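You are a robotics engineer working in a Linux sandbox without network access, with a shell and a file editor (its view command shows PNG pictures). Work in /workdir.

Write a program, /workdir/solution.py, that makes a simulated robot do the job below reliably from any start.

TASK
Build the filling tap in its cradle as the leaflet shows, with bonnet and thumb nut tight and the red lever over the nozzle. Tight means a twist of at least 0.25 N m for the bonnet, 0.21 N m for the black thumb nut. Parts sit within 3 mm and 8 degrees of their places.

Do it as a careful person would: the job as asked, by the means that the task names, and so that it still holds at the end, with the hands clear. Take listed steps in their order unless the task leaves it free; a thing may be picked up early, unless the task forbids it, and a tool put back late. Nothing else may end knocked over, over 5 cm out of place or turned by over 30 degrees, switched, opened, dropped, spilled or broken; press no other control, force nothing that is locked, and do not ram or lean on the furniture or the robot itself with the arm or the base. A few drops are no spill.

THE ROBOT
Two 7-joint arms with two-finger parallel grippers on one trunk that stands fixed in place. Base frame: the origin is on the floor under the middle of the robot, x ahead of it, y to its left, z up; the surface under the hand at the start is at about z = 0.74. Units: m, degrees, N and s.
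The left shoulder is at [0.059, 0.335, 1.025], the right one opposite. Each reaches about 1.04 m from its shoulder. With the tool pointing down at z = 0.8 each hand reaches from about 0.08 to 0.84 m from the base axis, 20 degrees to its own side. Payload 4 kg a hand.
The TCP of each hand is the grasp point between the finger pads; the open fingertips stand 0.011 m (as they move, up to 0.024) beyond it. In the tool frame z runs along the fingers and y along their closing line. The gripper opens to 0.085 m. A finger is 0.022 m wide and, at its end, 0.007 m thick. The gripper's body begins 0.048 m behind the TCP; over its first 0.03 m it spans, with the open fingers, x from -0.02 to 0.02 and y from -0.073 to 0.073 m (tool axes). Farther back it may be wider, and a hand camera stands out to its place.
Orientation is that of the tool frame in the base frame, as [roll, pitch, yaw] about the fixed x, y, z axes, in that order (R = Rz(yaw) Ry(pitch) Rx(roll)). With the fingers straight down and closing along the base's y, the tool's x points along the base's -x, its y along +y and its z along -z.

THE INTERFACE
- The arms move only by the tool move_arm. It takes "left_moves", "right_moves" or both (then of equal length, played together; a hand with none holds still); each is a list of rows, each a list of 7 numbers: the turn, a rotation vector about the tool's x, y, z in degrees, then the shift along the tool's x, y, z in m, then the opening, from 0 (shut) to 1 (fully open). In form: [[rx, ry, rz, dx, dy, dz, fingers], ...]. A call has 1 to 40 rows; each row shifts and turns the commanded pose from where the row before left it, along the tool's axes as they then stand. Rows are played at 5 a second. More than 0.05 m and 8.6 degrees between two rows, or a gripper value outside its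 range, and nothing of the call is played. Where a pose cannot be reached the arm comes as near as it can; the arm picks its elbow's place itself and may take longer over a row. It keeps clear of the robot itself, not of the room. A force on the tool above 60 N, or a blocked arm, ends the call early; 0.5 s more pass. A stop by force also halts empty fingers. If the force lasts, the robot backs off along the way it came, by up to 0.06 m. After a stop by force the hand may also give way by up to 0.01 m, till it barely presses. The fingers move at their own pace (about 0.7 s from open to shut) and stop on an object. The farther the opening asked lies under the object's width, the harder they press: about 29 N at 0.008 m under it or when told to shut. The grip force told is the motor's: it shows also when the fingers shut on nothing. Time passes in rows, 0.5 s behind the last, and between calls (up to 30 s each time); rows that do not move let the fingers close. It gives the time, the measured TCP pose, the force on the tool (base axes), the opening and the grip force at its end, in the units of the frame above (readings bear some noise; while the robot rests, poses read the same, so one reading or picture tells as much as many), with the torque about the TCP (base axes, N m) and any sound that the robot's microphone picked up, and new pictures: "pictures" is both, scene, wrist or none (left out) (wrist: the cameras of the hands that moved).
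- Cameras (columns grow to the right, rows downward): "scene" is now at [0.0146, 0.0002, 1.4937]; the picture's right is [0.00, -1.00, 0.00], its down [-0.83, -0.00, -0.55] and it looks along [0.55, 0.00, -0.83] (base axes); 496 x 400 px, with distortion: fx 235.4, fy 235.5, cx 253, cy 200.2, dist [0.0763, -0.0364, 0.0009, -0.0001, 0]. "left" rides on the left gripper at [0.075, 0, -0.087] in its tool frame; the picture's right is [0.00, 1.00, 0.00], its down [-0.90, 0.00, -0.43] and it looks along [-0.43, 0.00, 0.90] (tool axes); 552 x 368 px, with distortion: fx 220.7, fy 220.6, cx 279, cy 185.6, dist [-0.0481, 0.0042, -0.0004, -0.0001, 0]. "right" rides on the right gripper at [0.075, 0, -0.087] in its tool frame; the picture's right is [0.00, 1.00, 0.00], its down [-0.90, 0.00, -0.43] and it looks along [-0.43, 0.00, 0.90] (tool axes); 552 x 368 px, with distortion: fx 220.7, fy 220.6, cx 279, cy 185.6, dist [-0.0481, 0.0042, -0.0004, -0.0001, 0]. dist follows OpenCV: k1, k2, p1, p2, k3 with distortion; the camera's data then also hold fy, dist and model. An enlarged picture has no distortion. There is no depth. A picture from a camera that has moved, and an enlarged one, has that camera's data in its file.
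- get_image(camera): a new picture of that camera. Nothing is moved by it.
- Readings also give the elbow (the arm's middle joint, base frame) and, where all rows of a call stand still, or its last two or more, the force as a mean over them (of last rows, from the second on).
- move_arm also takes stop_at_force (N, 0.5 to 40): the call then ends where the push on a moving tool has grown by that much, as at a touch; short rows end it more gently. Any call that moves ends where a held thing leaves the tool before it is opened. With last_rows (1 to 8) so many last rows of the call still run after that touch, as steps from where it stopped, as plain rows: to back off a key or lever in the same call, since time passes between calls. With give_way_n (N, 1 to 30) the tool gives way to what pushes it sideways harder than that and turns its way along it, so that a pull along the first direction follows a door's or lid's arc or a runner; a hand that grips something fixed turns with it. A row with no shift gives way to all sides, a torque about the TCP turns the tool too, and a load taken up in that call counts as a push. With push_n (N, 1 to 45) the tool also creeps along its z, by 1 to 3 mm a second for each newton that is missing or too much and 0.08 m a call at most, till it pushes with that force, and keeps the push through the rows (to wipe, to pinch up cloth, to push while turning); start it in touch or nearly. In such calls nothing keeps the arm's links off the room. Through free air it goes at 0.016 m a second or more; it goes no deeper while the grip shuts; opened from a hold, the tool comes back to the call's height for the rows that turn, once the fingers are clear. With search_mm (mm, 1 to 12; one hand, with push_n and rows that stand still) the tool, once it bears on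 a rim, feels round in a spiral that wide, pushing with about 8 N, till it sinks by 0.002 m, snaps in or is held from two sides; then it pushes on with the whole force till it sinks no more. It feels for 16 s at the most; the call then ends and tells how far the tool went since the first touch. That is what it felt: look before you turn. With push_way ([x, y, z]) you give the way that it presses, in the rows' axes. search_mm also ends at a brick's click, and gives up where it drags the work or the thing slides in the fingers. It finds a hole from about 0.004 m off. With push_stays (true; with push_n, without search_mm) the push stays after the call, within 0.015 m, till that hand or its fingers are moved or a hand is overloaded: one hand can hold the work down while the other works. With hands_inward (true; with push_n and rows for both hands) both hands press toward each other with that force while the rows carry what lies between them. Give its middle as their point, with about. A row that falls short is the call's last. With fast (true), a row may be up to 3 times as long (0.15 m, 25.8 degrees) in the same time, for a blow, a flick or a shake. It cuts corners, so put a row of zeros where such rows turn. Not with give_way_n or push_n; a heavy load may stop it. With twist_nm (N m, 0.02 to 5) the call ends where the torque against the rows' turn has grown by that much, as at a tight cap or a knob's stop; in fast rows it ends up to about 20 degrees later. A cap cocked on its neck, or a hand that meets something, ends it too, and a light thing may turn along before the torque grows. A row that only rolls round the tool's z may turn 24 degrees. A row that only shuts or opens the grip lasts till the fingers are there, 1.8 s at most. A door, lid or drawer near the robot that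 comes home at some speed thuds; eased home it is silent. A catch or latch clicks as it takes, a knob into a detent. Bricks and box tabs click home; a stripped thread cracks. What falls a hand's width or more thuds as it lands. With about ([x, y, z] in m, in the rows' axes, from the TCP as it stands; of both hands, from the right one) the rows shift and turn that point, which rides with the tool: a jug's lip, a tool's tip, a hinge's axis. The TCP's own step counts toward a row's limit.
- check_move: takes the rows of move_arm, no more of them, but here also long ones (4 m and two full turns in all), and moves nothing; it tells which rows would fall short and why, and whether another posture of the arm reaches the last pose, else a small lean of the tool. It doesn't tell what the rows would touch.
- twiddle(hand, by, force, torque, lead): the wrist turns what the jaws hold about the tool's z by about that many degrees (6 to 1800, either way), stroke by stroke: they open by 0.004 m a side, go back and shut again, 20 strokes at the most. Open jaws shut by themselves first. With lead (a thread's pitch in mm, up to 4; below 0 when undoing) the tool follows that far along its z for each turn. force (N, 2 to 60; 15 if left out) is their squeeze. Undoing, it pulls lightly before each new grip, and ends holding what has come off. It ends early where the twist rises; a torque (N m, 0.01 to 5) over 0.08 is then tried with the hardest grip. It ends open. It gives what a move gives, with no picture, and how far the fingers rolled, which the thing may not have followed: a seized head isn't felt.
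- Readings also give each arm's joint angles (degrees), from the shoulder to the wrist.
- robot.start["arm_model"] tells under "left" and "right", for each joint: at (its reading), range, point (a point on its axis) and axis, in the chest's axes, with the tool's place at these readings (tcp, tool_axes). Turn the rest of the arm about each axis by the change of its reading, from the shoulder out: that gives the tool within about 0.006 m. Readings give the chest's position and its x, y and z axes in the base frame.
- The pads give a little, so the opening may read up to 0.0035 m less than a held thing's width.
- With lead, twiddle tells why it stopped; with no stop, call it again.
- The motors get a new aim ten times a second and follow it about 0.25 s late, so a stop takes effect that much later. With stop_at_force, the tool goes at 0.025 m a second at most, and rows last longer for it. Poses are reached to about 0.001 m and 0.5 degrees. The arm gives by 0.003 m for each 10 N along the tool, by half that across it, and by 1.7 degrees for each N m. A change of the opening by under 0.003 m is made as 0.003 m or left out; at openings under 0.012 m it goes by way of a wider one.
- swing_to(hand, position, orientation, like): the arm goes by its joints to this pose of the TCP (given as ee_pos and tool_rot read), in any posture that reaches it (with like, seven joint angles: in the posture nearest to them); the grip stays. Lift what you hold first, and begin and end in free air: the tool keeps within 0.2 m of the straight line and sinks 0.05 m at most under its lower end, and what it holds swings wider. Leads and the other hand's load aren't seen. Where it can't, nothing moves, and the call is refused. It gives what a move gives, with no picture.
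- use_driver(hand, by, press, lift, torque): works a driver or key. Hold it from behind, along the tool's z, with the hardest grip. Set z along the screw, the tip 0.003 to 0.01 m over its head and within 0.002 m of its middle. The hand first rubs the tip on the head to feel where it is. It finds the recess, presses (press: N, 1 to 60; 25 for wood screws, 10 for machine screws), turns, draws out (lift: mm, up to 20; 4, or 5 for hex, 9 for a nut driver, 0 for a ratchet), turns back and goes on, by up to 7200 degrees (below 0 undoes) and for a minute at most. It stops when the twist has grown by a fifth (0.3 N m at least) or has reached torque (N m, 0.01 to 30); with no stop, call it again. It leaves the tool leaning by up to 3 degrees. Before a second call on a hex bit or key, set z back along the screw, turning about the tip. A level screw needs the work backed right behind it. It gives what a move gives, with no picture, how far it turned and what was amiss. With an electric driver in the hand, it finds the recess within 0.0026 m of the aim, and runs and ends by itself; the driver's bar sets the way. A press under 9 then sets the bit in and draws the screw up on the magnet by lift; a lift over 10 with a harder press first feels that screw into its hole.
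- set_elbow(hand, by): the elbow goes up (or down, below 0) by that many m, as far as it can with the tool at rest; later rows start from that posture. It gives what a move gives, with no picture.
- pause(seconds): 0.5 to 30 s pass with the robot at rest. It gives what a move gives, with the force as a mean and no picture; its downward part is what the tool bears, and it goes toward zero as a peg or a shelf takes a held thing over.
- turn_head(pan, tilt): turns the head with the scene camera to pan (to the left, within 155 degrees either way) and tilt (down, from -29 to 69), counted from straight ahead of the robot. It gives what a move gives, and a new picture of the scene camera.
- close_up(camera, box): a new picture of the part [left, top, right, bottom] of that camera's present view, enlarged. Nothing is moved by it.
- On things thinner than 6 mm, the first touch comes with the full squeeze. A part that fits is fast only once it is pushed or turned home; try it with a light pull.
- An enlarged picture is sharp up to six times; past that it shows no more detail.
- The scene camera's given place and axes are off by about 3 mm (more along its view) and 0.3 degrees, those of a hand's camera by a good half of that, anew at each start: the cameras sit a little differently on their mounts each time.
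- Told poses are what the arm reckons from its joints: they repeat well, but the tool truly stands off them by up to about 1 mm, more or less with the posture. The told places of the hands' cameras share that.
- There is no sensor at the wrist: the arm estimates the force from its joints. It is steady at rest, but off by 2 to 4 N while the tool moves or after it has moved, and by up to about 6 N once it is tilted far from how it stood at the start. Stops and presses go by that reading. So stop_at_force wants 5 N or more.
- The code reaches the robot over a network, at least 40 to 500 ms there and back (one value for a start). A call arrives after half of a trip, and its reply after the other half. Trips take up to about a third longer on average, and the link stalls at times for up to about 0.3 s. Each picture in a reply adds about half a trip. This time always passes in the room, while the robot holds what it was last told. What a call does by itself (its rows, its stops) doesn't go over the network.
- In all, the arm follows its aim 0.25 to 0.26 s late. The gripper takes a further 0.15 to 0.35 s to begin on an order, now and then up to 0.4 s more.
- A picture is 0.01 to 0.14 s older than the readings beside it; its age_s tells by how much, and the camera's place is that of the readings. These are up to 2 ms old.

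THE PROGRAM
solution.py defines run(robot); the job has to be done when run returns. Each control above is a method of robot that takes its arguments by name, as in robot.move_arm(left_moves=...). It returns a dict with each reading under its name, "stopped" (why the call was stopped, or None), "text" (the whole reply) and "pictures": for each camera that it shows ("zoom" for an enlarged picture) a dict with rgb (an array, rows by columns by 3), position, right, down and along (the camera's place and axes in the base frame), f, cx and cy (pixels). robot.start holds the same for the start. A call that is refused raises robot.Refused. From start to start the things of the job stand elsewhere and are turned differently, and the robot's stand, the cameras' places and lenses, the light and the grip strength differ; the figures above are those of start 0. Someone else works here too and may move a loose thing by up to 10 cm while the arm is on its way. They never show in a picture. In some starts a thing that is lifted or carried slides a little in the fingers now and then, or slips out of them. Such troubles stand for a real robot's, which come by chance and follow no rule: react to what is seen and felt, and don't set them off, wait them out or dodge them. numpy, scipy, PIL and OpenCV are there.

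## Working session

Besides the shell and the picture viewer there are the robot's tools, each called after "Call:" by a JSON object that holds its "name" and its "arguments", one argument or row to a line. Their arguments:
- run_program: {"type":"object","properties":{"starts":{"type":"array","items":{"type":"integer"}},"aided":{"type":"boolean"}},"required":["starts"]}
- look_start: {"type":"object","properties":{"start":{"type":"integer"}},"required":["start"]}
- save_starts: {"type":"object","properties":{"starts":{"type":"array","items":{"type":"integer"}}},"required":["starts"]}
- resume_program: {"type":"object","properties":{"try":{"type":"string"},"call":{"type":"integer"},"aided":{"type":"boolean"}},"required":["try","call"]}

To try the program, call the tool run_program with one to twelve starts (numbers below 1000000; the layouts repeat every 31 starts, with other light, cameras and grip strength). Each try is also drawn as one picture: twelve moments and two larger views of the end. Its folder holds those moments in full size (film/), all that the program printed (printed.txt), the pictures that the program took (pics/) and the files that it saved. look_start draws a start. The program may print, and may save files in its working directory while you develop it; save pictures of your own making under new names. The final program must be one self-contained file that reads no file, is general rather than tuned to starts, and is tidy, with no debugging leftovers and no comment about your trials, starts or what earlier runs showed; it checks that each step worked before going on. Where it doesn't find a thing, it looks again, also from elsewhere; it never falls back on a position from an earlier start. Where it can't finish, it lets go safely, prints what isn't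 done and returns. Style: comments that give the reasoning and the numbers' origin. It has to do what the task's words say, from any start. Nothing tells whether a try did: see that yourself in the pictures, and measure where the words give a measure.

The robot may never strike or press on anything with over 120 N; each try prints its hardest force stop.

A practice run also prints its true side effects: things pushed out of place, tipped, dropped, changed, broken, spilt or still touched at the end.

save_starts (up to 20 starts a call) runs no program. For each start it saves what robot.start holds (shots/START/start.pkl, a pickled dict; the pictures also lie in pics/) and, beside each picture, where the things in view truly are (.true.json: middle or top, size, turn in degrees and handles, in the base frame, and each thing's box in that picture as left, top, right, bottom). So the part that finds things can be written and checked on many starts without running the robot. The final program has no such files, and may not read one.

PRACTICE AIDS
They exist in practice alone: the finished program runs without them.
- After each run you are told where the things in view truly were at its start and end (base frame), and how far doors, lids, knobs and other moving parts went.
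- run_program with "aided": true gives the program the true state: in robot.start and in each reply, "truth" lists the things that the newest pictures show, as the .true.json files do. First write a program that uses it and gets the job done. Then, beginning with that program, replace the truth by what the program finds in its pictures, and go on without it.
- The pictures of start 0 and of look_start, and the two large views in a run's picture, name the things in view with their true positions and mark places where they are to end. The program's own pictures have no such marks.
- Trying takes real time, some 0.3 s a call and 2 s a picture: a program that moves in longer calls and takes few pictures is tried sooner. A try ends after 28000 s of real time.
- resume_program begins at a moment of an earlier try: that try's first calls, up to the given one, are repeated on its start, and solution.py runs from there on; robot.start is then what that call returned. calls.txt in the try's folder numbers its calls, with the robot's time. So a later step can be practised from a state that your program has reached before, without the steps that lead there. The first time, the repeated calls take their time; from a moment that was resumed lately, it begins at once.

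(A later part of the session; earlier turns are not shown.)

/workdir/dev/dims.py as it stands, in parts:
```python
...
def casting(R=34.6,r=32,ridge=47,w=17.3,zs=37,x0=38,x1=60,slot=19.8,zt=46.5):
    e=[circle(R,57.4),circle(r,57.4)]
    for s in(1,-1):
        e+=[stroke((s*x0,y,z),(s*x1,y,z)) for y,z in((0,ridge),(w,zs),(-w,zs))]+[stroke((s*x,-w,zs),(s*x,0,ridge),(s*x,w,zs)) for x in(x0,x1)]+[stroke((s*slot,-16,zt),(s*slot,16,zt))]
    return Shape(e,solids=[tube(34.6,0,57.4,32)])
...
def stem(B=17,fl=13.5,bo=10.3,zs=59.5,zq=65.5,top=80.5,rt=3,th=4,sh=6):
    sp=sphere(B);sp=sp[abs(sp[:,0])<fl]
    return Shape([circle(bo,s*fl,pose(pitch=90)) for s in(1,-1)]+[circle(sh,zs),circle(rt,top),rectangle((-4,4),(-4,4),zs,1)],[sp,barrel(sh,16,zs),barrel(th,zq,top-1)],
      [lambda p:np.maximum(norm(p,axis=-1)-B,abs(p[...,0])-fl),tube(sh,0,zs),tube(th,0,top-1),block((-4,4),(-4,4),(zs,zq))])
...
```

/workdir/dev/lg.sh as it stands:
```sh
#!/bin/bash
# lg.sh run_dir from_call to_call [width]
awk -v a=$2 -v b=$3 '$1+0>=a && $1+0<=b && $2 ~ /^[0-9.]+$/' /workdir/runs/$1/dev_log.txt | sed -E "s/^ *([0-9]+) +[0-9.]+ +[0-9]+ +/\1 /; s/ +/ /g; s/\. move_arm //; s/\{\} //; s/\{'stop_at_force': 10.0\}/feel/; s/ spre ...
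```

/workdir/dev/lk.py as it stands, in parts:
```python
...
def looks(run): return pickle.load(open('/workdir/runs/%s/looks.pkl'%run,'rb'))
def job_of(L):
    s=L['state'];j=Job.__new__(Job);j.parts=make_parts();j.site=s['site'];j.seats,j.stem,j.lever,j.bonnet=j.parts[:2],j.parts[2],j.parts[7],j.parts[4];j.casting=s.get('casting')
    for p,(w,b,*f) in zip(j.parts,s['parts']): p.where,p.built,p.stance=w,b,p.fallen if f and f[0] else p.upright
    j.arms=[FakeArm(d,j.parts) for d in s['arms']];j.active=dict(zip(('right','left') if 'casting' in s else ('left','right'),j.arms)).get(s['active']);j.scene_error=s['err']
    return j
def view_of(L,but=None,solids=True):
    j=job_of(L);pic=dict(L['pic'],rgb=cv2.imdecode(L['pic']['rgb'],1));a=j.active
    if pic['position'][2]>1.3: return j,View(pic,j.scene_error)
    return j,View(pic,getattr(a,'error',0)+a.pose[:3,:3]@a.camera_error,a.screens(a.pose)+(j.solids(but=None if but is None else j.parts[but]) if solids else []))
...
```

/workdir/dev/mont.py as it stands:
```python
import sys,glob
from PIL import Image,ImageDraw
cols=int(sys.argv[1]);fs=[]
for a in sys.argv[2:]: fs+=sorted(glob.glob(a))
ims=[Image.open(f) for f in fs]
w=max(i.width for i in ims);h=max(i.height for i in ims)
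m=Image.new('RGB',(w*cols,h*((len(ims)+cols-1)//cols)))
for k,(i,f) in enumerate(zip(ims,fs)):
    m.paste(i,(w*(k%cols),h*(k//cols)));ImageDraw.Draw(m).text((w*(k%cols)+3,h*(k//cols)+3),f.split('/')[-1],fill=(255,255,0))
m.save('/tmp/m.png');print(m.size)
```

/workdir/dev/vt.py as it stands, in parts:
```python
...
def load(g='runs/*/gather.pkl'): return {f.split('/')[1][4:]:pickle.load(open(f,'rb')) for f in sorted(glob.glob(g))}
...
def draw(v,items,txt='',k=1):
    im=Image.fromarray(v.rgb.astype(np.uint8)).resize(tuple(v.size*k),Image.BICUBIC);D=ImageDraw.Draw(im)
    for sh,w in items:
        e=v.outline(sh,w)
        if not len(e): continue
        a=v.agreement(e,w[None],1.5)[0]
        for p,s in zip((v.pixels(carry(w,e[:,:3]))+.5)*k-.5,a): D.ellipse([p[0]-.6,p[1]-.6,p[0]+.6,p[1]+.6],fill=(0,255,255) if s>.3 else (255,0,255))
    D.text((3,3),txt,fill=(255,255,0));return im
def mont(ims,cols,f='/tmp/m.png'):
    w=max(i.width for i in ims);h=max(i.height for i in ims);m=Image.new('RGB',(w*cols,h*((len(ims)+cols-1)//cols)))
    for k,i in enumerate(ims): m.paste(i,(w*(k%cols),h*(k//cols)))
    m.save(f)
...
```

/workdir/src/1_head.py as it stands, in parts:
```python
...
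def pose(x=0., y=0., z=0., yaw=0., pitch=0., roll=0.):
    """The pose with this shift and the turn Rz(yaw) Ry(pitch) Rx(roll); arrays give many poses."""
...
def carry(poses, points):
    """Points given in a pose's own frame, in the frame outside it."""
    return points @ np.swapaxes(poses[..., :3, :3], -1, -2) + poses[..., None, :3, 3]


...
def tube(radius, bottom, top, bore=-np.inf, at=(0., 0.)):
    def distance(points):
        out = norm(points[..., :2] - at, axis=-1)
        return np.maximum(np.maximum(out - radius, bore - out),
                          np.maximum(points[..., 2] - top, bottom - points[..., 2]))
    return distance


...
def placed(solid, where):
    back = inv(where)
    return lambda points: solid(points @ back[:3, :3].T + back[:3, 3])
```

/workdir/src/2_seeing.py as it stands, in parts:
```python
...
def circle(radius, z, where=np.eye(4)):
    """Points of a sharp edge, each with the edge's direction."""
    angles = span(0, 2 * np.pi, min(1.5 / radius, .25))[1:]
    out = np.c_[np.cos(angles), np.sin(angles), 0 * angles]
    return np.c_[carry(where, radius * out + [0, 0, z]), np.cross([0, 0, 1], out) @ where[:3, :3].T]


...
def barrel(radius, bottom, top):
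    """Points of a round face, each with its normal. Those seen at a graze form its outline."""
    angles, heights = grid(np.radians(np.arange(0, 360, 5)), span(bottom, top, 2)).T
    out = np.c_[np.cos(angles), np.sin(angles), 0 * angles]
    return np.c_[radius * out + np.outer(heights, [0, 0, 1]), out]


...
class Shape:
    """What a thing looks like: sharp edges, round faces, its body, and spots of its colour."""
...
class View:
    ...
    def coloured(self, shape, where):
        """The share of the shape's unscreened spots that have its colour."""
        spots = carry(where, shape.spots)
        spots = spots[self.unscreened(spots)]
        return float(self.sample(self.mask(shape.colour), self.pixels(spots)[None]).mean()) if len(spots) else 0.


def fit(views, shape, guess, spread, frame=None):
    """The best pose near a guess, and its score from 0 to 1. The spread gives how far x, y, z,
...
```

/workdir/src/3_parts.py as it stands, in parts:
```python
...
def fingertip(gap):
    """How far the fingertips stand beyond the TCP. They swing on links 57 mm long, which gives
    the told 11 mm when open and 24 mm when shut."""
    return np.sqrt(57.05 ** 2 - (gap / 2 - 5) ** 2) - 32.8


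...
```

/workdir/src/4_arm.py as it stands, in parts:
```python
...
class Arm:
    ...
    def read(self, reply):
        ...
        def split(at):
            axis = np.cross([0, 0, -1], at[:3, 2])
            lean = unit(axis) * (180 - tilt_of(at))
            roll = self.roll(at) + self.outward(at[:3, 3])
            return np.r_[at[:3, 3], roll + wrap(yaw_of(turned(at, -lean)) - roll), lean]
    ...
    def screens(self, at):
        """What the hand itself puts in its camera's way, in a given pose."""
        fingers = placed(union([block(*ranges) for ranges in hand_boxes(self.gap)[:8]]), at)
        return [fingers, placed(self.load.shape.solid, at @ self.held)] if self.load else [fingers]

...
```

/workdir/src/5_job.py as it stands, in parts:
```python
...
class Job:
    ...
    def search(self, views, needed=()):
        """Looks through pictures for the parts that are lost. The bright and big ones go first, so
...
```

```bash
cd /workdir; dev/lg.sh 031_start36 28 68 190
```

```text
30 found 22s ring [-156 -94 16 1]; ring [-211 -94 16 1]; stem [-97 -145 20 -5]; gasket [-191 76 8 0]; bonnet [58 90 0 5]; packing [-243 -51 0 0]; collar [17 -132 0 0]; lever [103 -100 8 0]; 
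30 > fit_part [blue seat ring]
30 > fetch [blue seat ring]
30 < plan [right, [[-155.55 -94.04 45.2 90.76 0. 180.], [-16.55 -0.02 82.5 90.06 0. 180.]], 0.02]
30 > inspect [blue seat ring, right, -41.02]
31 r 16 tcp [-141.06 -97.96 146.13] h 165.6 lean 0.1 gap 12.7 F [3.1 -1.3 -0.6] Mz -0.01 
33 r 11 tcp [-155.33 -109.1 146.83] h 90.5 lean 0.1 gap 12.7 F [0.9 -1.4 -0.7] Mz -0.16 
34 fit#10 blue seat ring 0.72 [-154.26 -94.66 16. 0.03 0. 0.]
34 fit#11 blue seat ring 0.72 [-154.26 -94.66 16. 0.03 0. 0.]
34 fit#12 blue seat ring 0.75 [-154.3 -94.66 16.48 0.03 -0.03 -2.19]
35 fit#13 blue seat ring 0.60 [-209.58 -94.45 16. 0.2 0. 0.]
35 fit#14 ball stem 0.50 [-96.14 -146.1 20.2 -6.77 0. 0.]
35 fit#15 yellow packing 0.71 [-241.6 -51.49 0. 0. 0. 0.]
35 fit#16 brown collar 0.71 [18.34 -132.18 0. 0. 0. 0.]
35 < plan [right, [[-154.26 -94.66 45.2 90.03 0. -180.], [-16.55 -0.02 82.5 90.06 0. 180.]], 0.02]
36 r 2 tcp [-154.37 -94.8 146.83] h 90.1 lean 0.1 gap 12.7 F [1.9 -1.2 -1.1] Mz 0.05 
37 r 22 feel tcp [-154.07 -95.3 45.43] h 90.1 lean 0.2 gap 12.7 F [0.9 0.8 0.2] Mz -0.09 
38 r 2 tcp [-154.47 -94.4 45.23] h 90.1 lean 0.1 gap 4.7 F [0.8 1.9 0.1] Mz -0.03 
38 > insert [right]
38 > bring [right]
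38 < plan [right, [[-16.55 0.09 106.63 90.06 0. 180.], [-16.55 0.09 82.53 90.06 0. 180.]], 0.01]
39 r 10 tcp [-154.07 -94.6 169.03] h 90.1 lean 0.2 gap 4.7 F [2.1 -0.7 -2.4] Mz -0.13 
40 r 5 tcp [-16.48 -24.69 168.93] h 90.1 lean 0.2 gap 4.7 F [0.6 -1.1 -0.6] Mz 0.06 
40 > check_hold [right]
41 fit#17 blue seat ring 0.69 [-16.27 -25.88 138.87 0.13 -0.2 -0.]
41 fit#18 blue seat ring 0.78 [-16.51 -26.24 138.48 -0.68 0.73 -11.14]
41 held [-1.53 -0.17 30.45 90.8 -0.93 168.86]
42 fit#19 CASTING 0.72 [0.32 -0.04 0. 0.08 0. 0.]
42 < plan [right, [[-16.58 1.92 107.82 90.88 0.87 179.08], [-16.58 1.92 83.72 90.88 0.87 179.08]], 0.01]
43 r 2 tcp [-16.47 1.86 169.43] h 90.6 lean 1.1 gap 4.7 F [2.2 1. 0.] Mz 0.07 
44 r 14 feel tcp [-17.47 2.75 107.83] h 90.5 lean 1.4 gap 4.7 F [3.2 -2. -1.9] Mz 0.04 
44 < bring [-16.58 1.92 83.72 90.88 0.87 179.08]
45 r 6 feel tcp [-16.87 1.86 84.63] h 90.5 lean 1.3 gap 4.7 F [3. -2. -1.4] Mz -0.07 
46 r 2 tcp [-16.87 1.86 84.73] h 91.0 lean 1.3 gap 14.0 F [2.5 -1.9 -1.6] Mz -0.11 
46 > settle [blue seat ring]
46 > look_at_tap [blue seat ring]
47 r 6 tcp [-17.07 1.55 147.53] h 91.1 lean 1.3 gap 14.0 F [1.6 -2.9 -0.7] Mz -0.20 
48 r 7 tcp [-26.84 -10.37 147.13] h 44.9 lean 0.4 gap 60.7 F [1.1 -1.6 0.2] Mz 0.17 
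50 r 9 tcp [-31.07 3.32 147.33] h -12.7 lean 0.0 gap 60.7 F [1.1 0. 0.7] Mz 0.06 
51 fit#20 blue seat ring 0.44 [-16.4 -1.06 28. 0.06 -0.07 -1.99]
51 fit#21 blue seat ring 0.45 [-16.21 -1.07 28.88 0.27 0.15 -12.]
51 < look_at_tap [-16.72 -1. 28. -0.01 -0.07 -1.99]
51 > fit_part [blue seat ring]
51 > fetch [blue seat ring]
51 < plan [right, [[-209.58 -95.19 46.22 90.2 -6. 180.], [16.86 2.4 83.43 90.08 0. 180.]], 0.08]
51 > inspect [blue seat ring, right, -48.16]
52 r 23 tcp [-195.71 -98.91 146.73] h 161.8 lean 0.1 gap 12.7 F [2.4 -1.7 -0.3] Mz -0.06 
54 r 11 tcp [-211.28 -109.15 146.73] h 86.7 lean 0.1 gap 12.7 F [2.8 -2. -0.5] Mz 0.04 
55 fit#22 blue seat ring 0.68 [-209.4 -94.73 16. 0.08 0. 0.]
55 fit#23 blue seat ring 0.68 [-209.4 -94.75 16. 0.06 0. 0.]
55 fit#24 blue seat ring 0.71 [-209.46 -94.72 16.54 0.03 0.07 -1.68]
56 fit#25 ball stem 0.47 [-95.81 -146.1 20.2 -16.49 0. 0.]
56 fit#26 yellow packing 0.79 [-241.79 -51.62 0. 0. 0. 0.]
56 < plan [right, [[-209.4 -95.49 46.22 90.06 -6. 180.], [16.86 2.4 83.43 90.08 0. 180.]], 0.08]
57 r 3 tcp [-210.02 -95.45 148.23] h 89.9 lean 6.2 gap 12.7 F [1.7 -3.5 -0.1] Mz -0.05 
58 r 22 feel tcp [-209.62 -95.44 46.33] h 89.8 lean 6.2 gap 12.7 F [2.2 -0.3 -0.5] Mz 0.07 
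59 r 2 tcp [-209.62 -95.34 46.73] h 89.8 lean 6.2 gap 5.3 F [2. -0.3 -0.2] Mz 0.07 
59 > insert [right]
59 > bring [right]
59 < plan [right, [[16.86 2.38 108.05 90.08 0. 180.], [16.86 2.38 83.95 90.08 0. 180.]], 0.01]
60 r 10 tcp [-210.12 -94.95 169.53] h 89.8 lean 6.2 gap 5.3 F [2.2 -1.2 -0.6] Mz -0.01 
61 r 7 tcp [16.79 -21.46 170.03] h 90.0 lean 0.1 gap 5.3 F [2.5 -0.3 -1.] Mz 0.01 
61 > check_hold [right]
62 fit#27 blue seat ring 0.54 [16.92 -26.38 139.9 0.13 0.1 -6.]
62 fit#28 blue seat ring 0.60 [16.89 -32.15 145.4 0.92 0.02 -14.66]
62 held [-10.67 -0.23 24.63 89.2 0.08 165.33]
63 fit#29 CASTING 0.73 [0.26 -0.15 0. -0.02 0. 0.]
63 < plan [right, [[17.22 11.93 101.37 89.19 3.34 -179.97], [17.22 11.93 77.27 89.19 3.34 -179.97]], 0.04]
64 r 2 tcp [16.44 13.17 162.43] h 89.3 lean 3.3 gap 5.3 F [0.4 -1.4 -1.3] Mz -0.07 
65 r 14 feel tcp [16.24 12.27 101.13] h 89.3 lean 3.3 gap 4.7 F [3.1 -1.5 -0.1] Mz -0.07 
65 < bring [17.22 11.93 77.27 89.19 3.34 -179.97]
66 r 6 feel tcp [16.04 11.57 87.53] h 89.4 lean 3.2 gap 4.7 F [1. -1.3 0.] Mz -0.22 STOP row 6 F changed by as much as was asked; the commanded pose now l 
67 r 4 feel tcp [16.04 11.87 87.83] h 89.4 lean 3.1 gap 4.7 F [1.6 -1.3 -0.5] Mz -0.15 STOP row 4 F changed by as much as was asked; the commanded pose now l 
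68 r 12 {'push_n': 10} tcp [15.74 11.67 87.33] h 89.3 lean 3.0 gap 4.7 F [-3.7 -2.8 9.4] Mz -0.08 
```

```bash
cd /workdir; ls runs/031_start36 | head -3; cd runs/031_start36; python3 ../../dev/mont.py 2 f027_0_check_hold.jpg f028_0_check_hold.jpg f030_0_check_hold.jpg f031_0_check_hold.jpg f033_0_check_hold.jpg f034_0_check_hold.jpg
```

```text
calls.txt
dev_log.txt
f001_0_find_board.jpg
(1104, 1116)
```

View /tmp/m.png

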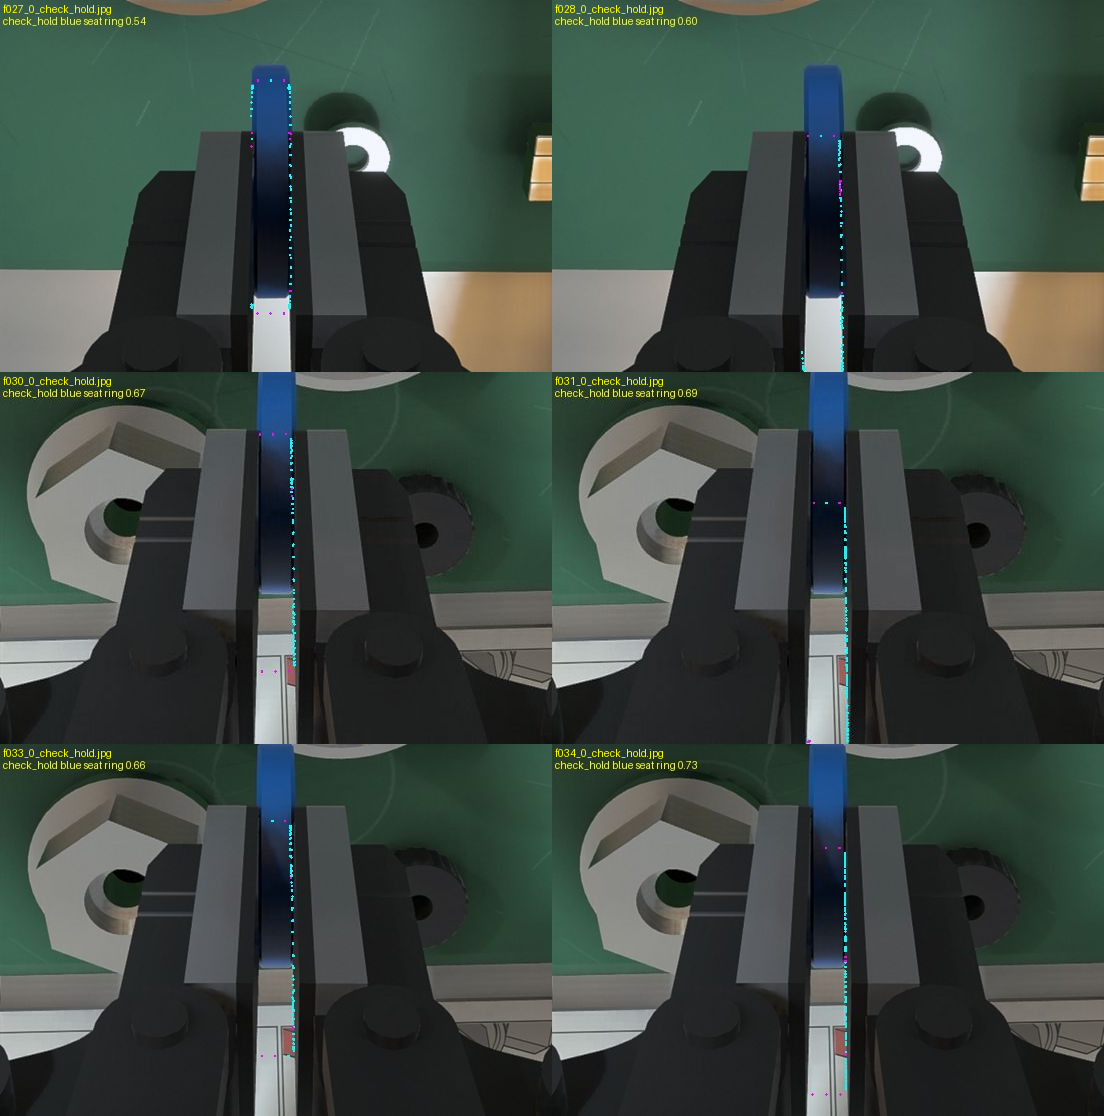

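```bash
cd /workdir; cat dev/lk.py; ls runs | wc -l; ls runs/*/looks.pkl | wc -l; nproc
```

```text
exec(open('/workdir/dev/vt.py').read())
exec(open('/workdir/src/5_job.py').read())
class FakeArm:
    def __init__(s,d,parts): s.__dict__.update(d);s.load=None if d['load'] is None else parts[d['load']]
    screens=Arm.screens
def looks(run): return pickle.load(open('/workdir/runs/%s/looks.pkl'%run,'rb'))
def job_of(L):
    s=L['state'];j=Job.__new__(Job);j.parts=make_parts();j.site=s['site'];j.seats,j.stem,j.lever,j.bonnet=j.parts[:2],j.parts[2],j.parts[7],j.parts[4];j.casting=s.get('casting')
    for p,(w,b,*f) in zip(j.parts,s['parts']): p.where,p.built,p.stance=w,b,p.fallen if f and f[0] else p.upright
    j.arms=[FakeArm(d,j.parts) for d in s['arms']];j.active=dict(zip(('right','left') if 'casting' in s else ('left','right'),j.arms)).get(s['active']);j.scene_error=s['err']
    return j
def view_of(L,but=None,solids=True):
    j=job_of(L);pic=dict(L['pic'],rgb=cv2.imdecode(L['pic']['rgb'],1));a=j.active
    if pic['position'][2]>1.3: return j,View(pic,j.scene_error)
    return j,View(pic,getattr(a,'error',0)+a.pose[:3,:3]@a.camera_error,a.screens(a.pose)+(j.solids(but=None if but is None else j.parts[but]) if solids else []))
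def truth_of(L,name):
    for t in L['truth'] or []:
        if t['name']==name: return t
58
24
2
```

```bash
cd /workdir; cat dev/vt.py | head -30; cat > /tmp/t7.py <<'E'
import sys
exec(open('/workdir/dev/lk.py').read())
import glob,os
np.set_printoptions(precision=1,suppress=True,linewidth=200)
def shape_with(n):
    upright = pose(pitch=90)
    tread = np.vstack([barrel(16, z, z+.01)[::2] for z in np.linspace(-1.8,1.8,n)])
    return Shape([circle(radius, z, upright) for radius in (15.3, 9.8) for z in (-2.55, 2.55)],
                 [np.c_[carry(upright, tread[:, :3]), carry(upright, tread[:, 3:])]],
                 [placed(tube(15.4, -2.55, 2.55, 9.8), upright)], "blue", [circle(13, 0, upright)])
ims=[]
for run in sorted(os.path.basename(os.path.dirname(f)) for f in glob.glob('/workdir/runs/03*/looks.pkl')):
    for i,L in enumerate(looks(run)):
        if L['tag']!='check_hold': continue
        j,v=view_of(L,solids=False);a=j.active
        if a.load not in j.seats: continue
        v.screens=v.screens[:1];guess=a.pose@a.held;fr=a.pose@pose(z=fingertip(a.load.stance.width)-4)
        out=[]
        for n in 3,13:
            sh=shape_with(n)
            near,ns=fit([v],sh,guess,(2.5, 1.2, 1, 0, 0, 0),fr);far,fs=fit([v],sh,guess,(7, 1.5, 7, 2, 15, 2),fr)
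            out+=['| %.2f %s %.2f %s'%(ns,(inv(a.pose)@near)[:3,3],fs,(inv(a.pose)@far)[:3,3])]
        print(run,i,'F' if a.load.stance is a.load.fallen else ' ',a.held[:3,3],*out,flush=True)
E
python3 /tmp/t7.py
```

```text
import sys,pickle,glob,time,re
from PIL import Image,ImageDraw
exec(''.join(open(f).read() for f in sorted(glob.glob('/workdir/src/[1-4]*.py'))))
np.set_printoptions(precision=2,suppress=True,linewidth=200)
def load(g='runs/*/gather.pkl'): return {f.split('/')[1][4:]:pickle.load(open(f,'rb')) for f in sorted(glob.glob(g))}
def view(d,err=None):
    if d['tool'] is None: return View(d['pic'],0 if err is None else err)
    f=union([block(*r) for r in hand_boxes(d['gap'])[:8]])
    return View(d['pic'],0 if err is None else d['tool'][:3,:3]@err,[placed(f,d['tool'])])
def draw(v,items,txt='',k=1):
    im=Image.fromarray(v.rgb.astype(np.uint8)).resize(tuple(v.size*k),Image.BICUBIC);D=ImageDraw.Draw(im)
    for sh,w in items:
        e=v.outline(sh,w)
        if not len(e): continue
        a=v.agreement(e,w[None],1.5)[0]
        for p,s in zip((v.pixels(carry(w,e[:,:3]))+.5)*k-.5,a): D.ellipse([p[0]-.6,p[1]-.6,p[0]+.6,p[1]+.6],fill=(0,255,255) if s>.3 else (255,0,255))
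    D.text((3,3),txt,fill=(255,255,0));return im
def mont(ims,cols,f='/tmp/m.png'):
    w=max(i.width for i in ims);h=max(i.height for i in ims);m=Image.new('RGB',(w*cols,h*((len(ims)+cols-1)//cols)))
    for k,i in enumerate(ims): m.paste(i,(w*(k%cols),h*(k//cols)))
    m.save(f)
def ortho(v,frame,xs,ys,res=.15,step=10):
    a=np.arange(xs[0],xs[1],res);b=np.arange(ys[1],ys[0],-res);X,Y=np.meshgrid(a,b)
    P=carry(frame,np.stack([X,Y,0*X],-1));im=Image.fromarray(np.clip(v.sample(v.rgb,v.pixels(P))*1.4,0,255).astype(np.uint8));D=ImageDraw.Draw(im,'RGBA')
    for x in np.arange(np.ceil(xs[0]/step)*step,xs[1],step): D.line([(x-xs[0])/res,0,(x-xs[0])/res,im.height],fill=(255,255,0,70));D.text(((x-xs[0])/res+2,2),'%d'%x,fill=(255,255,0))
    for y in np.arange(np.ceil(ys[0]/step)*step,ys[1],step): D.line([0,(ys[1]-y)/res,im.width,(ys[1]-y)/res],fill=(255,255,0,70));D.text((2,(ys[1]-y)/res),'%d'%y,fill=(255,255,0))
    return im
030_start32 24   [-1.1  0.  30.4] | 0.68 [-1.5  0.1 30.7] 0.72 [-1.9  0.4 31.5] | 0.75 [-1.2  0.1 30.3] 0.74 [-1.2  0.3 30.3]
030_start32 31   [ 0.1  0.  30.5] | 0.61 [-0.8  0.  31.5] 0.73 [-1.4 -0.  28.5] | 0.67 [ 0.4  0.  30.1] 0.74 [ 0.2  0.1 30.5]
030_start37 15   [-0.   0.  29.7] | 0.61 [-0.5 -0.4 30.7] 0.80 [-1.  -0.3 31.6] | 0.66 [-0.5 -0.4 30.7] 0.79 [-0.5 -0.3 30.8]
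030_start37 22   [ 0.   0.  28.4] | 0.66 [-0.3  0.1 29.4] 0.77 [-0.8  0.  32.5] | 0.65 [ 1.   0.1 29.4] 0.76 [-0.   0.1 31.1]
030_start38 15   [-1.2  0.  30.9] | 0.54 [-2.5  0.5 29.9] 0.56 [-0.3  0.7 29.4] | 0.43 [-3.7  0.5 29.9] 0.47 [-2.   0.5 26.5]
030_start38 22   [ 0.3  0.  28.2] | 0.59 [ 0.1 -0.5 29.2] 0.61 [-0.6 -0.8 30.3] | 0.58 [ 0.1 -0.5 29.2] 0.65 [-0.5 -0.4 30.3]
030_start39 26   [-8.9  0.  30.4] | 0.46 [-10.3   0.6  31.4] 0.76 [-15.9   0.4  23.6] | 0.57 [-9.7  0.6 30.8] 0.66 [-9.7  0.3 30.8]
030_start39 33   [ 0.6  0.  30.2] | 0.55 [-0.8  0.3 31.2] 0.69 [-0.9  0.4 31.4] | 0.62 [-0.8  0.3 31.2] 0.75 [-0.8  0.2 31.2]
030_start46 19   [11.1  0.  30.8] | 0.70 [10.2  0.5 31.8] 0.78 [ 8.5  0.8 35.7] | 0.71 [10.2  0.5 31.8] 0.74 [ 9.8  0.5 32.8]
030_start46 26   [-0.6  0.  30.2] | 0.68 [-1.6 -0.5 31.2] 0.74 [-2.  -0.7 31.8] | 0.73 [-1.3 -0.6 30.6] 0.76 [-1.3 -0.7 30.7]
031_start32 24   [-0.4  0.  28.3] | 0.52 [-1.   0.8 29.3] 0.70 [-0.9  1.1 29.1] | 0.58 [-0.4  0.7 28.4] 0.72 [-0.5  1.1 28.6]
031_start32 31   [-0.1  0.  30.5] | 0.60 [ 0.1  0.3 31.3] 0.73 [ 0.2  0.4 31.2] | 0.65 [ 0.4  0.3 30.7] 0.73 [ 0.4  0.4 30.7]
031_start33 15   [ 0.7  0.  30.2] | 0.65 [-0.5  0.3 30.9] 0.75 [-0.2  0.5 30.4] | 0.70 [-0.1  0.3 30.3] 0.77 [-0.   0.5 30.2]
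031_start33 22   [-0.3  0.  30.5] | 0.66 [-0.8  0.2 31.2] 0.74 [-1.1  0.6 31.6] | 0.71 [-0.8  0.2 31.1] 0.76 [-0.7  0.5 31.1]
031_start34 27 F [ 8.9 -0.  22.5] | 0.61 [ 8.9 -0.5 22. ] 0.61 [ 8.9 -0.5 22.1] | 0.62 [ 8.9 -0.5 22. ] 0.62 [ 8.9 -0.5 22.1]
031_start34 37   [-0.4  0.  28.3] | 0.67 [-1.  1. 29.] 0.72 [-0.5  1.2 28.2] | 0.71 [-0.7  1.  28.6] 0.74 [-0.7  1.2 28.5]
031_start34 44   [-1.8  0.  30.2] | 0.73 [-2.3  0.  31.1] 0.72 [-3.2 -0.1 33. ] | 0.78 [-2.3  0.  31. ] 0.75 [-2.6  0.1 31.4]
031_start35 15   [ 0.2  0.  29.7] | 0.59 [-1.5 -0.2 30.7] 0.75 [-2.2 -0.1 32.2] | 0.63 [-1.1 -0.2 30. ] 0.76 [-1.1 -0.1 30. ]
031_start35 22   [ 0.2  0.  30.3] | 0.71 [-0.7 -0.  29.9] 0.75 [-0.8  0.3 30. ] | 0.73 [-0.3 -0.  29.3] 0.75 [-0.2  0.1 29.2]
031_start36 15   [-0.1 -0.  29.2] | 0.69 [-1.2  0.1 30.1] 0.78 [-1.5 -0.2 30.4] | 0.76 [-1.1  0.1 29.8] 0.80 [-1.3 -0.  30. ]
031_start36 22   [-2.4  0.  30.7] | 0.54 [-4.9 -0.2 30.1] 0.60 [-10.7  -0.2  24.6] | 0.67 [-2.8 -0.2 30.8] 0.68 [-2.9 -0.2 30.9]
031_start36 24   [-10.7  -0.2  24.6] | 0.67 [-9.8 -0.4 23.6] 0.69 [-17.4  -0.2  17.9] | 0.52 [-12.2  -0.4  23.6] 0.57 [-17.8  -0.2  17.3]
031_start36 26   [-9.8 -0.4 23.6] | 0.66 [-10.8  -0.8  22.6] 0.73 [-11.3  -0.7  16.5] | 0.55 [-12.3  -0.7  24.2] 0.61 [-16.7  -0.6  17.2]
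031_start36 32   [ 0.1  0.  30.3] | 0.58 [-0.8  0.8 31.3] 0.76 [-0.6  0.7 31. ] | 0.64 [-0.3  0.9 30.5] 0.76 [-0.3  1.2 30.5]
031_start38 19   [-0.4  0.  30.5] | 0.56 [-0.2 -0.4 30.8] 0.64 [-0.8 -0.1 31.2] | 0.60 [-1.  -0.4 31.5] 0.63 [-0.9 -0.  31.4]
031_start38 30   [ 0.2  0.  30. ] | 0.65 [-0.9  0.1 30.1] 0.63 [-2.4  0.  33.3] | 0.69 [-0.9  0.1 30.1] 0.61 [-2.2  0.2 32.8]
031_start41 15   [ 0.2  0.  28.3] | 0.57 [-0.2 -0.3 29.3] 0.74 [-1.2 -0.2 31.1] | 0.64 [-0.2 -0.3 29.3] 0.75 [-0.8 -0.4 30.2]
031_start41 22   [ 0.   0.  28.1] | 0.74 [-0.9  0.  29.1] 0.81 [-1.2  0.3 29.7] | 0.79 [-0.7  0.  28.9] 0.82 [-0.7  0.3 28.9]
031_start46 15   [ 9.   0.  30.1] | 0.54 [ 8.2  0.3 31.1] 0.78 [ 7.9  0.3 31.4] | 0.59 [ 8.1  0.3 31.1] 0.79 [ 7.8  0.3 31.5]
031_start46 22   [ 0.3  0.  28. ] | 0.58 [-0.3 -0.7 29. ] 0.75 [-0.2 -1.  28.9] | 0.64 [-0.2 -0.7 28.8] 0.75 [ 0.2 -0.7 28.4]
```

```bash
cd /workdir; cat > /tmp/t8.py <<'E'
exec(open('/tmp/t7.py').read().split('ims=[]')[0])
ims=[]
for run,i in ('030_start38',15),('031_start38',19):
    L=looks(run)[i];j,v=view_of(L,solids=False);a=j.active
    v.screens=v.screens[:1];guess=a.pose@a.held;fr=a.pose@pose(z=fingertip(a.load.stance.width)-4)
    sh=shape_with(13)
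    near,ns=fit([v],sh,guess,(2.5, 1.2, 1, 0, 0, 0),fr);far,fs=fit([v],sh,guess,(7, 1.5, 7, 2, 15, 2),fr)
    ims+=[draw(v,[(sh,guess)],'guess'),draw(v,[(sh,near)],'near'),draw(v,[(sh,far)],'far')]
mont(ims,3)
E
python3 /tmp/t8.py
```

```text
(no output)
```

View /tmp/m.png

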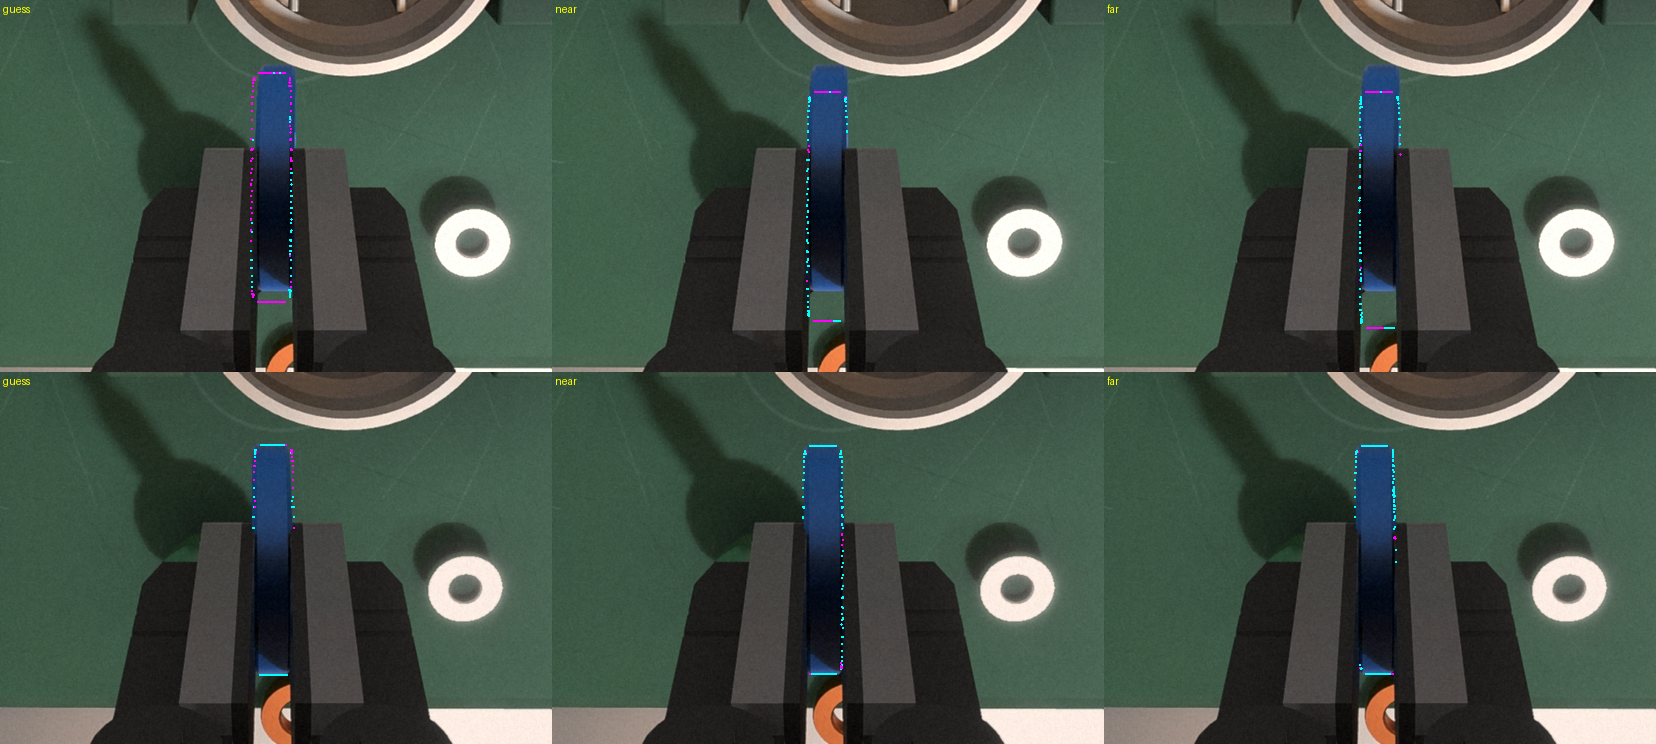

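```bash
cd /workdir; cat > /tmp/t9.py <<'E'
exec(open('/tmp/t7.py').read().split('ims=[]')[0])
for run in sorted(os.path.basename(os.path.dirname(f)) for f in glob.glob('/workdir/runs/031*/looks.pkl')):
    LL=looks(run);i=0
    while i<len(LL)-1:
        L=LL[i]
        if L['tag']=='look_at_tap' and LL[i+1]['tag']=='look_at_tap':
            j=job_of(L)
            if not j.stem.built:
                k=1 if j.parts[1].built else 0
                vs=[view_of(x,but=k)[1] for x in LL[i:i+2]];home=j.casting@j.parts[k].home;out=[]
                for n in 3,13:
                    sh=shape_with(n)
                    near,ns=fit(vs,sh,home,(2,2,1,12,2,2));far,fs=fit(vs,sh,home,(5,5,12,12,12,12))
                    out+=['| %.2f %s %.2f %s'%(ns,(inv(j.casting)@near)[:3,3],fs,(inv(j.casting)@far)[:3,3])]
                print(run,i,k,*out,'col %.2f'%np.mean([v.coloured(sh,near) for v in vs]),flush=True)
            i+=2
        else: i+=1
E
python3 /tmp/t9.py
```

```text
031_start32 26 0 | 0.47 [-17.4  -1.1  26.8] 0.34 [-16.6  -3.1  15. ] | 0.45 [-17.2  -0.7  28. ] 0.30 [-16.5  -3.5  15.1] col 0.76
031_start32 33 1 | 0.46 [17.2 -0.7 27.8] 0.29 [16.8 -5.  39. ] | 0.42 [17.2 -0.7 27.6] 0.33 [18.5 -0.4 36.6] col 0.60
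031_start33 17 0 | 0.42 [-16.1  -0.3  26.5] 0.36 [-15.    3.3  19.2] | 0.41 [-15.8  -0.6  27.9] 0.34 [-15.5  -0.7  15. ] col 0.69
031_start33 24 1 | 0.48 [17.1  0.5 27.3] 0.49 [17.1  0.5 27.4] | 0.42 [17.3  0.3 26.5] 0.31 [18.1 -0.4 37.6] col 0.44
031_start34 39 0 | 0.47 [-17.3  -0.5  28. ] 0.50 [-17.   -0.1  29.3] | 0.43 [-17.3  -0.4  28. ] 0.44 [-17.   -0.   29.3] col 0.65
031_start34 46 1 | 0.52 [16.6  0.1 27.9] 0.52 [16.6  0.1 27.7] | 0.45 [16.7  0.  27.4] 0.31 [17.6 -0.6 36.8] col 0.60
031_start35 17 0 | 0.50 [-17.1  -0.9  26.8] 0.36 [-16.9  -4.4  15.4] | 0.42 [-17.   -1.   27.1] 0.31 [-16.1  -4.3  16.4] col 0.73
031_start35 24 1 | 0.51 [16.8  1.1 26.7] 0.52 [16.7  1.1 26.8] | 0.46 [16.8  1.  26.6] 0.47 [16.7  1.  26.8] col 0.67
031_start36 17 0 | 0.44 [-16.7  -1.   28. ] 0.45 [-16.5  -1.   28.9] | 0.40 [-17.   -1.3  26.8] 0.29 [-16.3   0.9  18. ] col 0.61
031_start36 34 1 | 0.48 [16.4  0.  26.7] 0.44 [20.2  2.5 15.5] | 0.44 [16.2 -0.2 27.9] 0.37 [20.3  2.8 15. ] col 0.63
031_start38 21 0 | 0.38 [-17.    0.8  28. ] 0.37 [-16.2  -0.4  15. ] | 0.36 [-17.    0.8  28. ] 0.32 [-16.2  -0.9  15.1] col 0.71
031_start38 32 1 | 0.40 [17.7 -0.3 26.2] 0.39 [18.1 -0.8 24.7] | 0.35 [17.8 -0.7 26. ] 0.25 [19.1 -0.2 33.3] col 0.45
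031_start41 17 0 | 0.44 [-16.8   0.5  27.8] 0.40 [-16.3  -3.3  15.5] | 0.41 [-16.8   0.4  27.6] 0.31 [-16.3  -3.3  15.6] col 0.74
031_start41 24 1 | 0.51 [16.7  0.7 26. ] 0.52 [16.8  0.7 25.5] | 0.45 [16.7  0.9 26. ] 0.34 [17.5 -1.1 34.4] col 0.70
031_start46 17 0 | 0.44 [-17.1   0.8  27.9] 0.36 [-18.1  -2.5  15. ] | 0.41 [-17.    0.8  28. ] 0.32 [-21.1   2.9  22.3] col 0.73
031_start46 24 1 | 0.44 [17.3  0.7 27.8] 0.51 [14.8  0.5 20.8] | 0.43 [17.3  0.7 28. ] 0.38 [20.   2.6 22.2] col 0.65
031_start46 44 1 | 0.42 [17.6  0.8 27.3] 0.34 [20.5  3.4 18.6] | 0.40 [17.5  0.8 27.4] 0.32 [20.5  3.5 18.9] col 0.68
```

```bash
cd /workdir; dev/lg.sh 031_start34 36 66 170 | grep -v " tcp " 
```

```text
38 > insert [left]
38 > bring [left]
38 < plan [left, [[-16.55 0.37 107.53 90.09 0. 180.], [-16.55 0.37 83.43 90.09 0. 180.]], 0.01]
39 TROUBLE bring it slipped out of the fingers
39 TROUBLE insert it slipped out of the fingers
39 TROUBLE fit_part it slipped out of the fingers
40 > fit_part [blue seat ring]
43 found 1s ring [-148 -92 16 169]; nut None FALLEN;
43 > fetch [blue seat ring]
43 < plan [left, [[-147.75 -92.14 45.2 79.47 0. 180.], [-16.55 -0.03 82.5 90.09 0. 180.]], 0.02]
43 > inspect [blue seat ring, left, 2.53]
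47 fit#18 blue seat ring 0.28 [-154.12 -94.49 16. 179.74 0. 0.]
47 fit#19 blue seat ring 0.28 [-154.12 -94.49 16. 179.75 0. 0.]
47 fit#20 blue seat ring 0.50 [-153.98 -90.83 21.86 -179.59 -3.27 6.5]
48 fit#21 blue seat ring 0.61 [-210.49 -94.16 16. 1.77 0. 0.]
48 fit#22 ball stem 0.46 [-253.87 -66.41 20.2 66.87 0. 0.]
48 fit#23 yellow packing 0.71 [-111.91 -103.39 0. 0. 0. 0.]
48 fit#24 brown collar 0.60 [-38.07 -141.36 0. 0. 0. 0.]
48 found 0s nut None FALLEN;
48 < plan [left, [[-152.28 -88.13 51.92 90.44 0.49 -176.73], [-16.55 2.4 83.43 90.09 0. 180.]], 0.02]
52 TROUBLE fetch the fingers closed to 0 mm, not to 5 mm
52 TROUBLE fit_part the fingers closed to 0 mm, not to 5 mm
52 > fit_part [blue seat ring]
55 found 1s ring [-131 -90 3 0] FALLEN; nut None FALLEN;
55 > make_room [blue seat ring]
55 > set_aside [blue seat ring]
55 > fetch [blue seat ring]
55 > inspect [blue seat ring, left, 0]
59 fit#25 blue seat ring 0.40 [-132.82 -89.49 2.55 0. 90. 0.]
59 fit#26 blue seat ring 0.40 [-132.8 -89.45 2.55 0. 90. 0.]
59 fit#27 blue seat ring 0.62 [-132.31 -89. 10.51 -166.8 77.67 -166.49]
60 fit#28 blue seat ring 0.61 [-210.38 -94.5 16. 1.15 0. 0.]
60 fit#29 ball stem 0.47 [-253.71 -66.57 20.2 67.3 0. 0.]
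60 fit#30 yellow packing 0.73 [-112.1 -103.52 0. 0. 0. 0.]
60 fit#31 brown collar 0.58 [-37.93 -141.34 0. 0. 0. 0.]
60 fit#32 washer 0.52 [40.57 -99.76 8. 0. 0. 0.]
60 found 0s nut None FALLEN;
60 < plan [left, [[-136.56 -90.24 33.92 -165.54 32.67 179.62], [-132.58 -94.5 32.32 180. -45. 180.]], 1.46]
64 TROUBLE fetch the fingers closed to 0 mm, not to 32 mm
64 TROUBLE set_aside the fingers closed to 0 mm, not to 32 mm
64 TROUBLE make_room the fingers closed to 0 mm, not to 32 mm
64 TROUBLE fit_part the fingers closed to 0 mm, not to 32 mm
64 > fit_part [blue seat ring]
```

```bash
cd /workdir; for f in runs/02[4-9]*/dev_log.txt runs/03*/dev_log.txt; do python3 - $f <<'E'
import sys,re
L=open(sys.argv[1]).read().split('\n');part=None;ev=[]
for i,l in enumerate(L):
    m=re.search(r'> fit_part \[(.*)\]',l)
    if m: part=m.group(1)
    if '> insert' in l: cur=[];ev.append((part,l.split()[0],cur));inside=True
    if not ev: continue
    m=re.search(r'< bring \[\s*(\S+)\s+(\S+)\s+(\S+)',l)
    if m and inside: goal=float(m.group(3));cur.append('|')
    m=re.search(r"move_arm . +\d+ (\{.*?\}) tcp \[\s*(\S+)\s+(\S+)\s+([-\d.]+)",l)
    if m and cur and inside and (m.group(1)!='{}'):
        k='S' if 'search' in m.group(1) else 'P' if 'push' in m.group(1) else 'f'
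        if k!='f' or 'STOP' in l: cur.append('%s%.1f'%(k,float(m.group(4))-goal))
    if '> settle' in l or 'TROUBLE' in l: 
        if inside and 'TROUBLE' in l: cur.append('T')
        inside=False
for p,c,cur in ev:
    if any(x[0] in 'PS' for x in cur): print(sys.argv[1].split('/')[1],c,p,' '.join(cur)[:150])
E
done
```

```text
029_start31 310 washer | f7.6 P-3.3
029_start49 115 ball stem | P3.1 P3.3 S3.6 | P2.6
029_start49 250 yellow packing | f10.4 f8.9 P-2.0
030_start32 113 ball stem | P1.3
030_start38 81 ball stem | P2.0
030_start39 78 blue seat ring | f10.1 f10.5 P9.1 f9.1 P8.9 f8.9 S3.5
030_start39 249 yellow packing | f9.6 f9.3 P-1.7
030_start39 341 black thumb nut | P-0.8
030_start46 297 washer | f8.7 f8.7 P7.2 P4.9 S-3.7
031_start33 80 ball stem | P1.5
031_start34 155 ball stem | P0.4
031_start34 338 red lever | f19.2 f19.2 P19.2 f19.3 P19.3 f18.5 S4.0
031_start35 80 ball stem | P1.9
031_start36 59 blue seat ring | f10.3 f10.6 P10.1 f9.6 P9.5 f9.8 S-2.2 | f8.3 f8.1 P-3.1 | f18.4 f18.5 P17.9 f17.1 P16.7 f16.6 S7.8 T
031_start38 107 ball stem | P3.5
031_start38 166 bonnet | P4.7 P4.7 S4.9 | f11.0 P1.2
031_start38 277 yellow packing | f31.7 f31.6 P31.6 f30.9 P30.0 f29.5 S10.2 f10.1 | f32.6 f32.0 P31.9 f30.9 P20.9 f20.8 S11.2 f11.2 | f29.9 f30.1 P16.5 f16.7 P8.8 f8.6 S4.1 T
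031_start38 344 yellow packing | f31.7 f31.6 P31.6 f31.6 P31.5 f31.7 S16.5 | f31.6 f31.5 P31.8 f30.8 P30.7 f30.1 S8.0 | f33.0 f32.9 P32.6 f32.9 P32.9 f32.8 S5.0 T
031_start38 408 yellow packing | f32.3 f32.1 P32.1 f31.9 P31.7 f31.9 S-0.5 | f31.9 f31.8 P31.6 f31.9 P31.6 f31.6 S0.6 | f32.8 f32.2 P32.2 f31.4 P30.0 f30.1 S10.1 f10.1 T
031_start38 473 yellow packing | f31.5 f31.5 P31.5 f31.2 P31.2 f31.2 S-0.8 | f31.7 f31.7 P31.6 f31.5 P31.5 f31.5 S0.5 | f32.9 f33.1 P32.9 f32.4 P32.0 f32.0 S3.1 T
031_start38 534 yellow packing | f32.0 f32.0 P31.9 f31.5 P31.0 f30.7 S8.6 | f30.9 f30.9 P30.8 f30.9 P30.6 f30.6 S1.4 | f31.3 f31.3 P31.3 f31.3 P31.4 f31.4 S3.3 T
031_start38 599 yellow packing | f32.1 f32.0 P32.0 f32.0 P32.0 f31.9 S-0.3 | f31.7 f31.6 P31.3 f31.5 P31.3 f31.4 S0.1 | f31.9 f31.9 P32.0 f31.9 P31.9 f31.7 S0.4 T
031_start38 665 yellow packing | f32.1 f32.1 P31.8 f31.9 P31.9 f31.9 S-0.8 | f31.5 f31.5 P31.6 f31.3 P31.2 f30.8 S-1.0 | f31.8 f31.8 P31.5 f31.5 P31.4 f31.2 S0.4 T
031_start41 80 ball stem | P1.2
```

```bash
cd /workdir; for s in CASTING other SLOT; do echo $s; for f in runs/03*/dev_log.txt; do awk -v s=$s '$5==s && $1>30 {printf "%s ", $6}' $f; echo " <" $(dirname $f); done; done | cut -c1-200
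```

```text
CASTING
0.76 0.73 0.73  < runs/030_start32
0.77 0.74 0.74 0.73 0.69 0.73 0.74 0.68 0.74 0.71  < runs/030_start37
0.72 0.68 0.64 0.69 0.65 0.71 0.65 0.70 0.67 0.66  < runs/030_start38
0.73 0.71 0.71 0.70 0.72 0.71 0.72 0.78 0.74 0.74  < runs/030_start39
0.68 0.70 0.70 0.65 0.70 0.74 0.75 0.78 0.75 0.73  < runs/030_start46
0.75 0.73 0.73 0.71 0.72 0.72 0.73 0.67 0.71 0.77  < runs/031_start32
0.78 0.74 0.75 0.73 0.68 0.76 0.77 0.71 0.76 0.75  < runs/031_start33
0.72 0.76 0.74 0.73 0.74 0.73 0.73 0.66 0.73 0.74  < runs/031_start34
0.75 0.71 0.74 0.70 0.71 0.74 0.72 0.69 0.74 0.75  < runs/031_start35
0.72 0.73 0.70 0.71 0.73 0.71 0.69 0.75 0.74 0.73 0.69 0.76 0.75  < runs/031_start36
0.72 0.69 0.62 0.68 0.64 0.33 0.32 0.25 0.21 0.19 0.18 0.20 0.22 0.21 0.22 0.23 0.22 0.22 0.22 0.22 0.22 0.23 0.24 0.24 0.23 0.22 0.23  < runs/031_start38
0.76 0.74 0.73 0.68 0.75 0.75 0.75 0.80 0.77 0.77  < runs/031_start41
0.73 0.71 0.67 0.67 0.69 0.73 0.73 0.79 0.75 0.75  < runs/031_start46
other
 < runs/030_start32
 < runs/030_start37
 < runs/030_start38
 < runs/030_start39
 < runs/030_start46
0.63 0.67 0.60 0.59 0.61  < runs/031_start32
0.70 0.69 0.68 0.62 0.48  < runs/031_start33
0.64 0.69 0.62 0.59 0.69  < runs/031_start34
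0.66 0.71 0.63 0.61 0.61  < runs/031_start35
0.68 0.67 0.67 0.59 0.61  < runs/031_start36
0.37 0.26 0.12 0.24 0.17 0.22 0.25 0.23 0.34 0.22 0.23 0.26 0.25 0.21 0.30 0.23 0.25 0.22 0.17 0.22 0.24  < runs/031_start38
0.68 0.70 0.67 0.57 0.63  < runs/031_start41
0.66 0.69 0.73 0.60 0.66  < runs/031_start46
SLOT
 < runs/030_start32
 < runs/030_start37
 < runs/030_start38
 < runs/030_start39
 < runs/030_start46
 < runs/031_start32
 < runs/031_start33
0.71  < runs/031_start34
 < runs/031_start35
 < runs/031_start36
 < runs/031_start38
 < runs/031_start41
 < runs/031_start46
```

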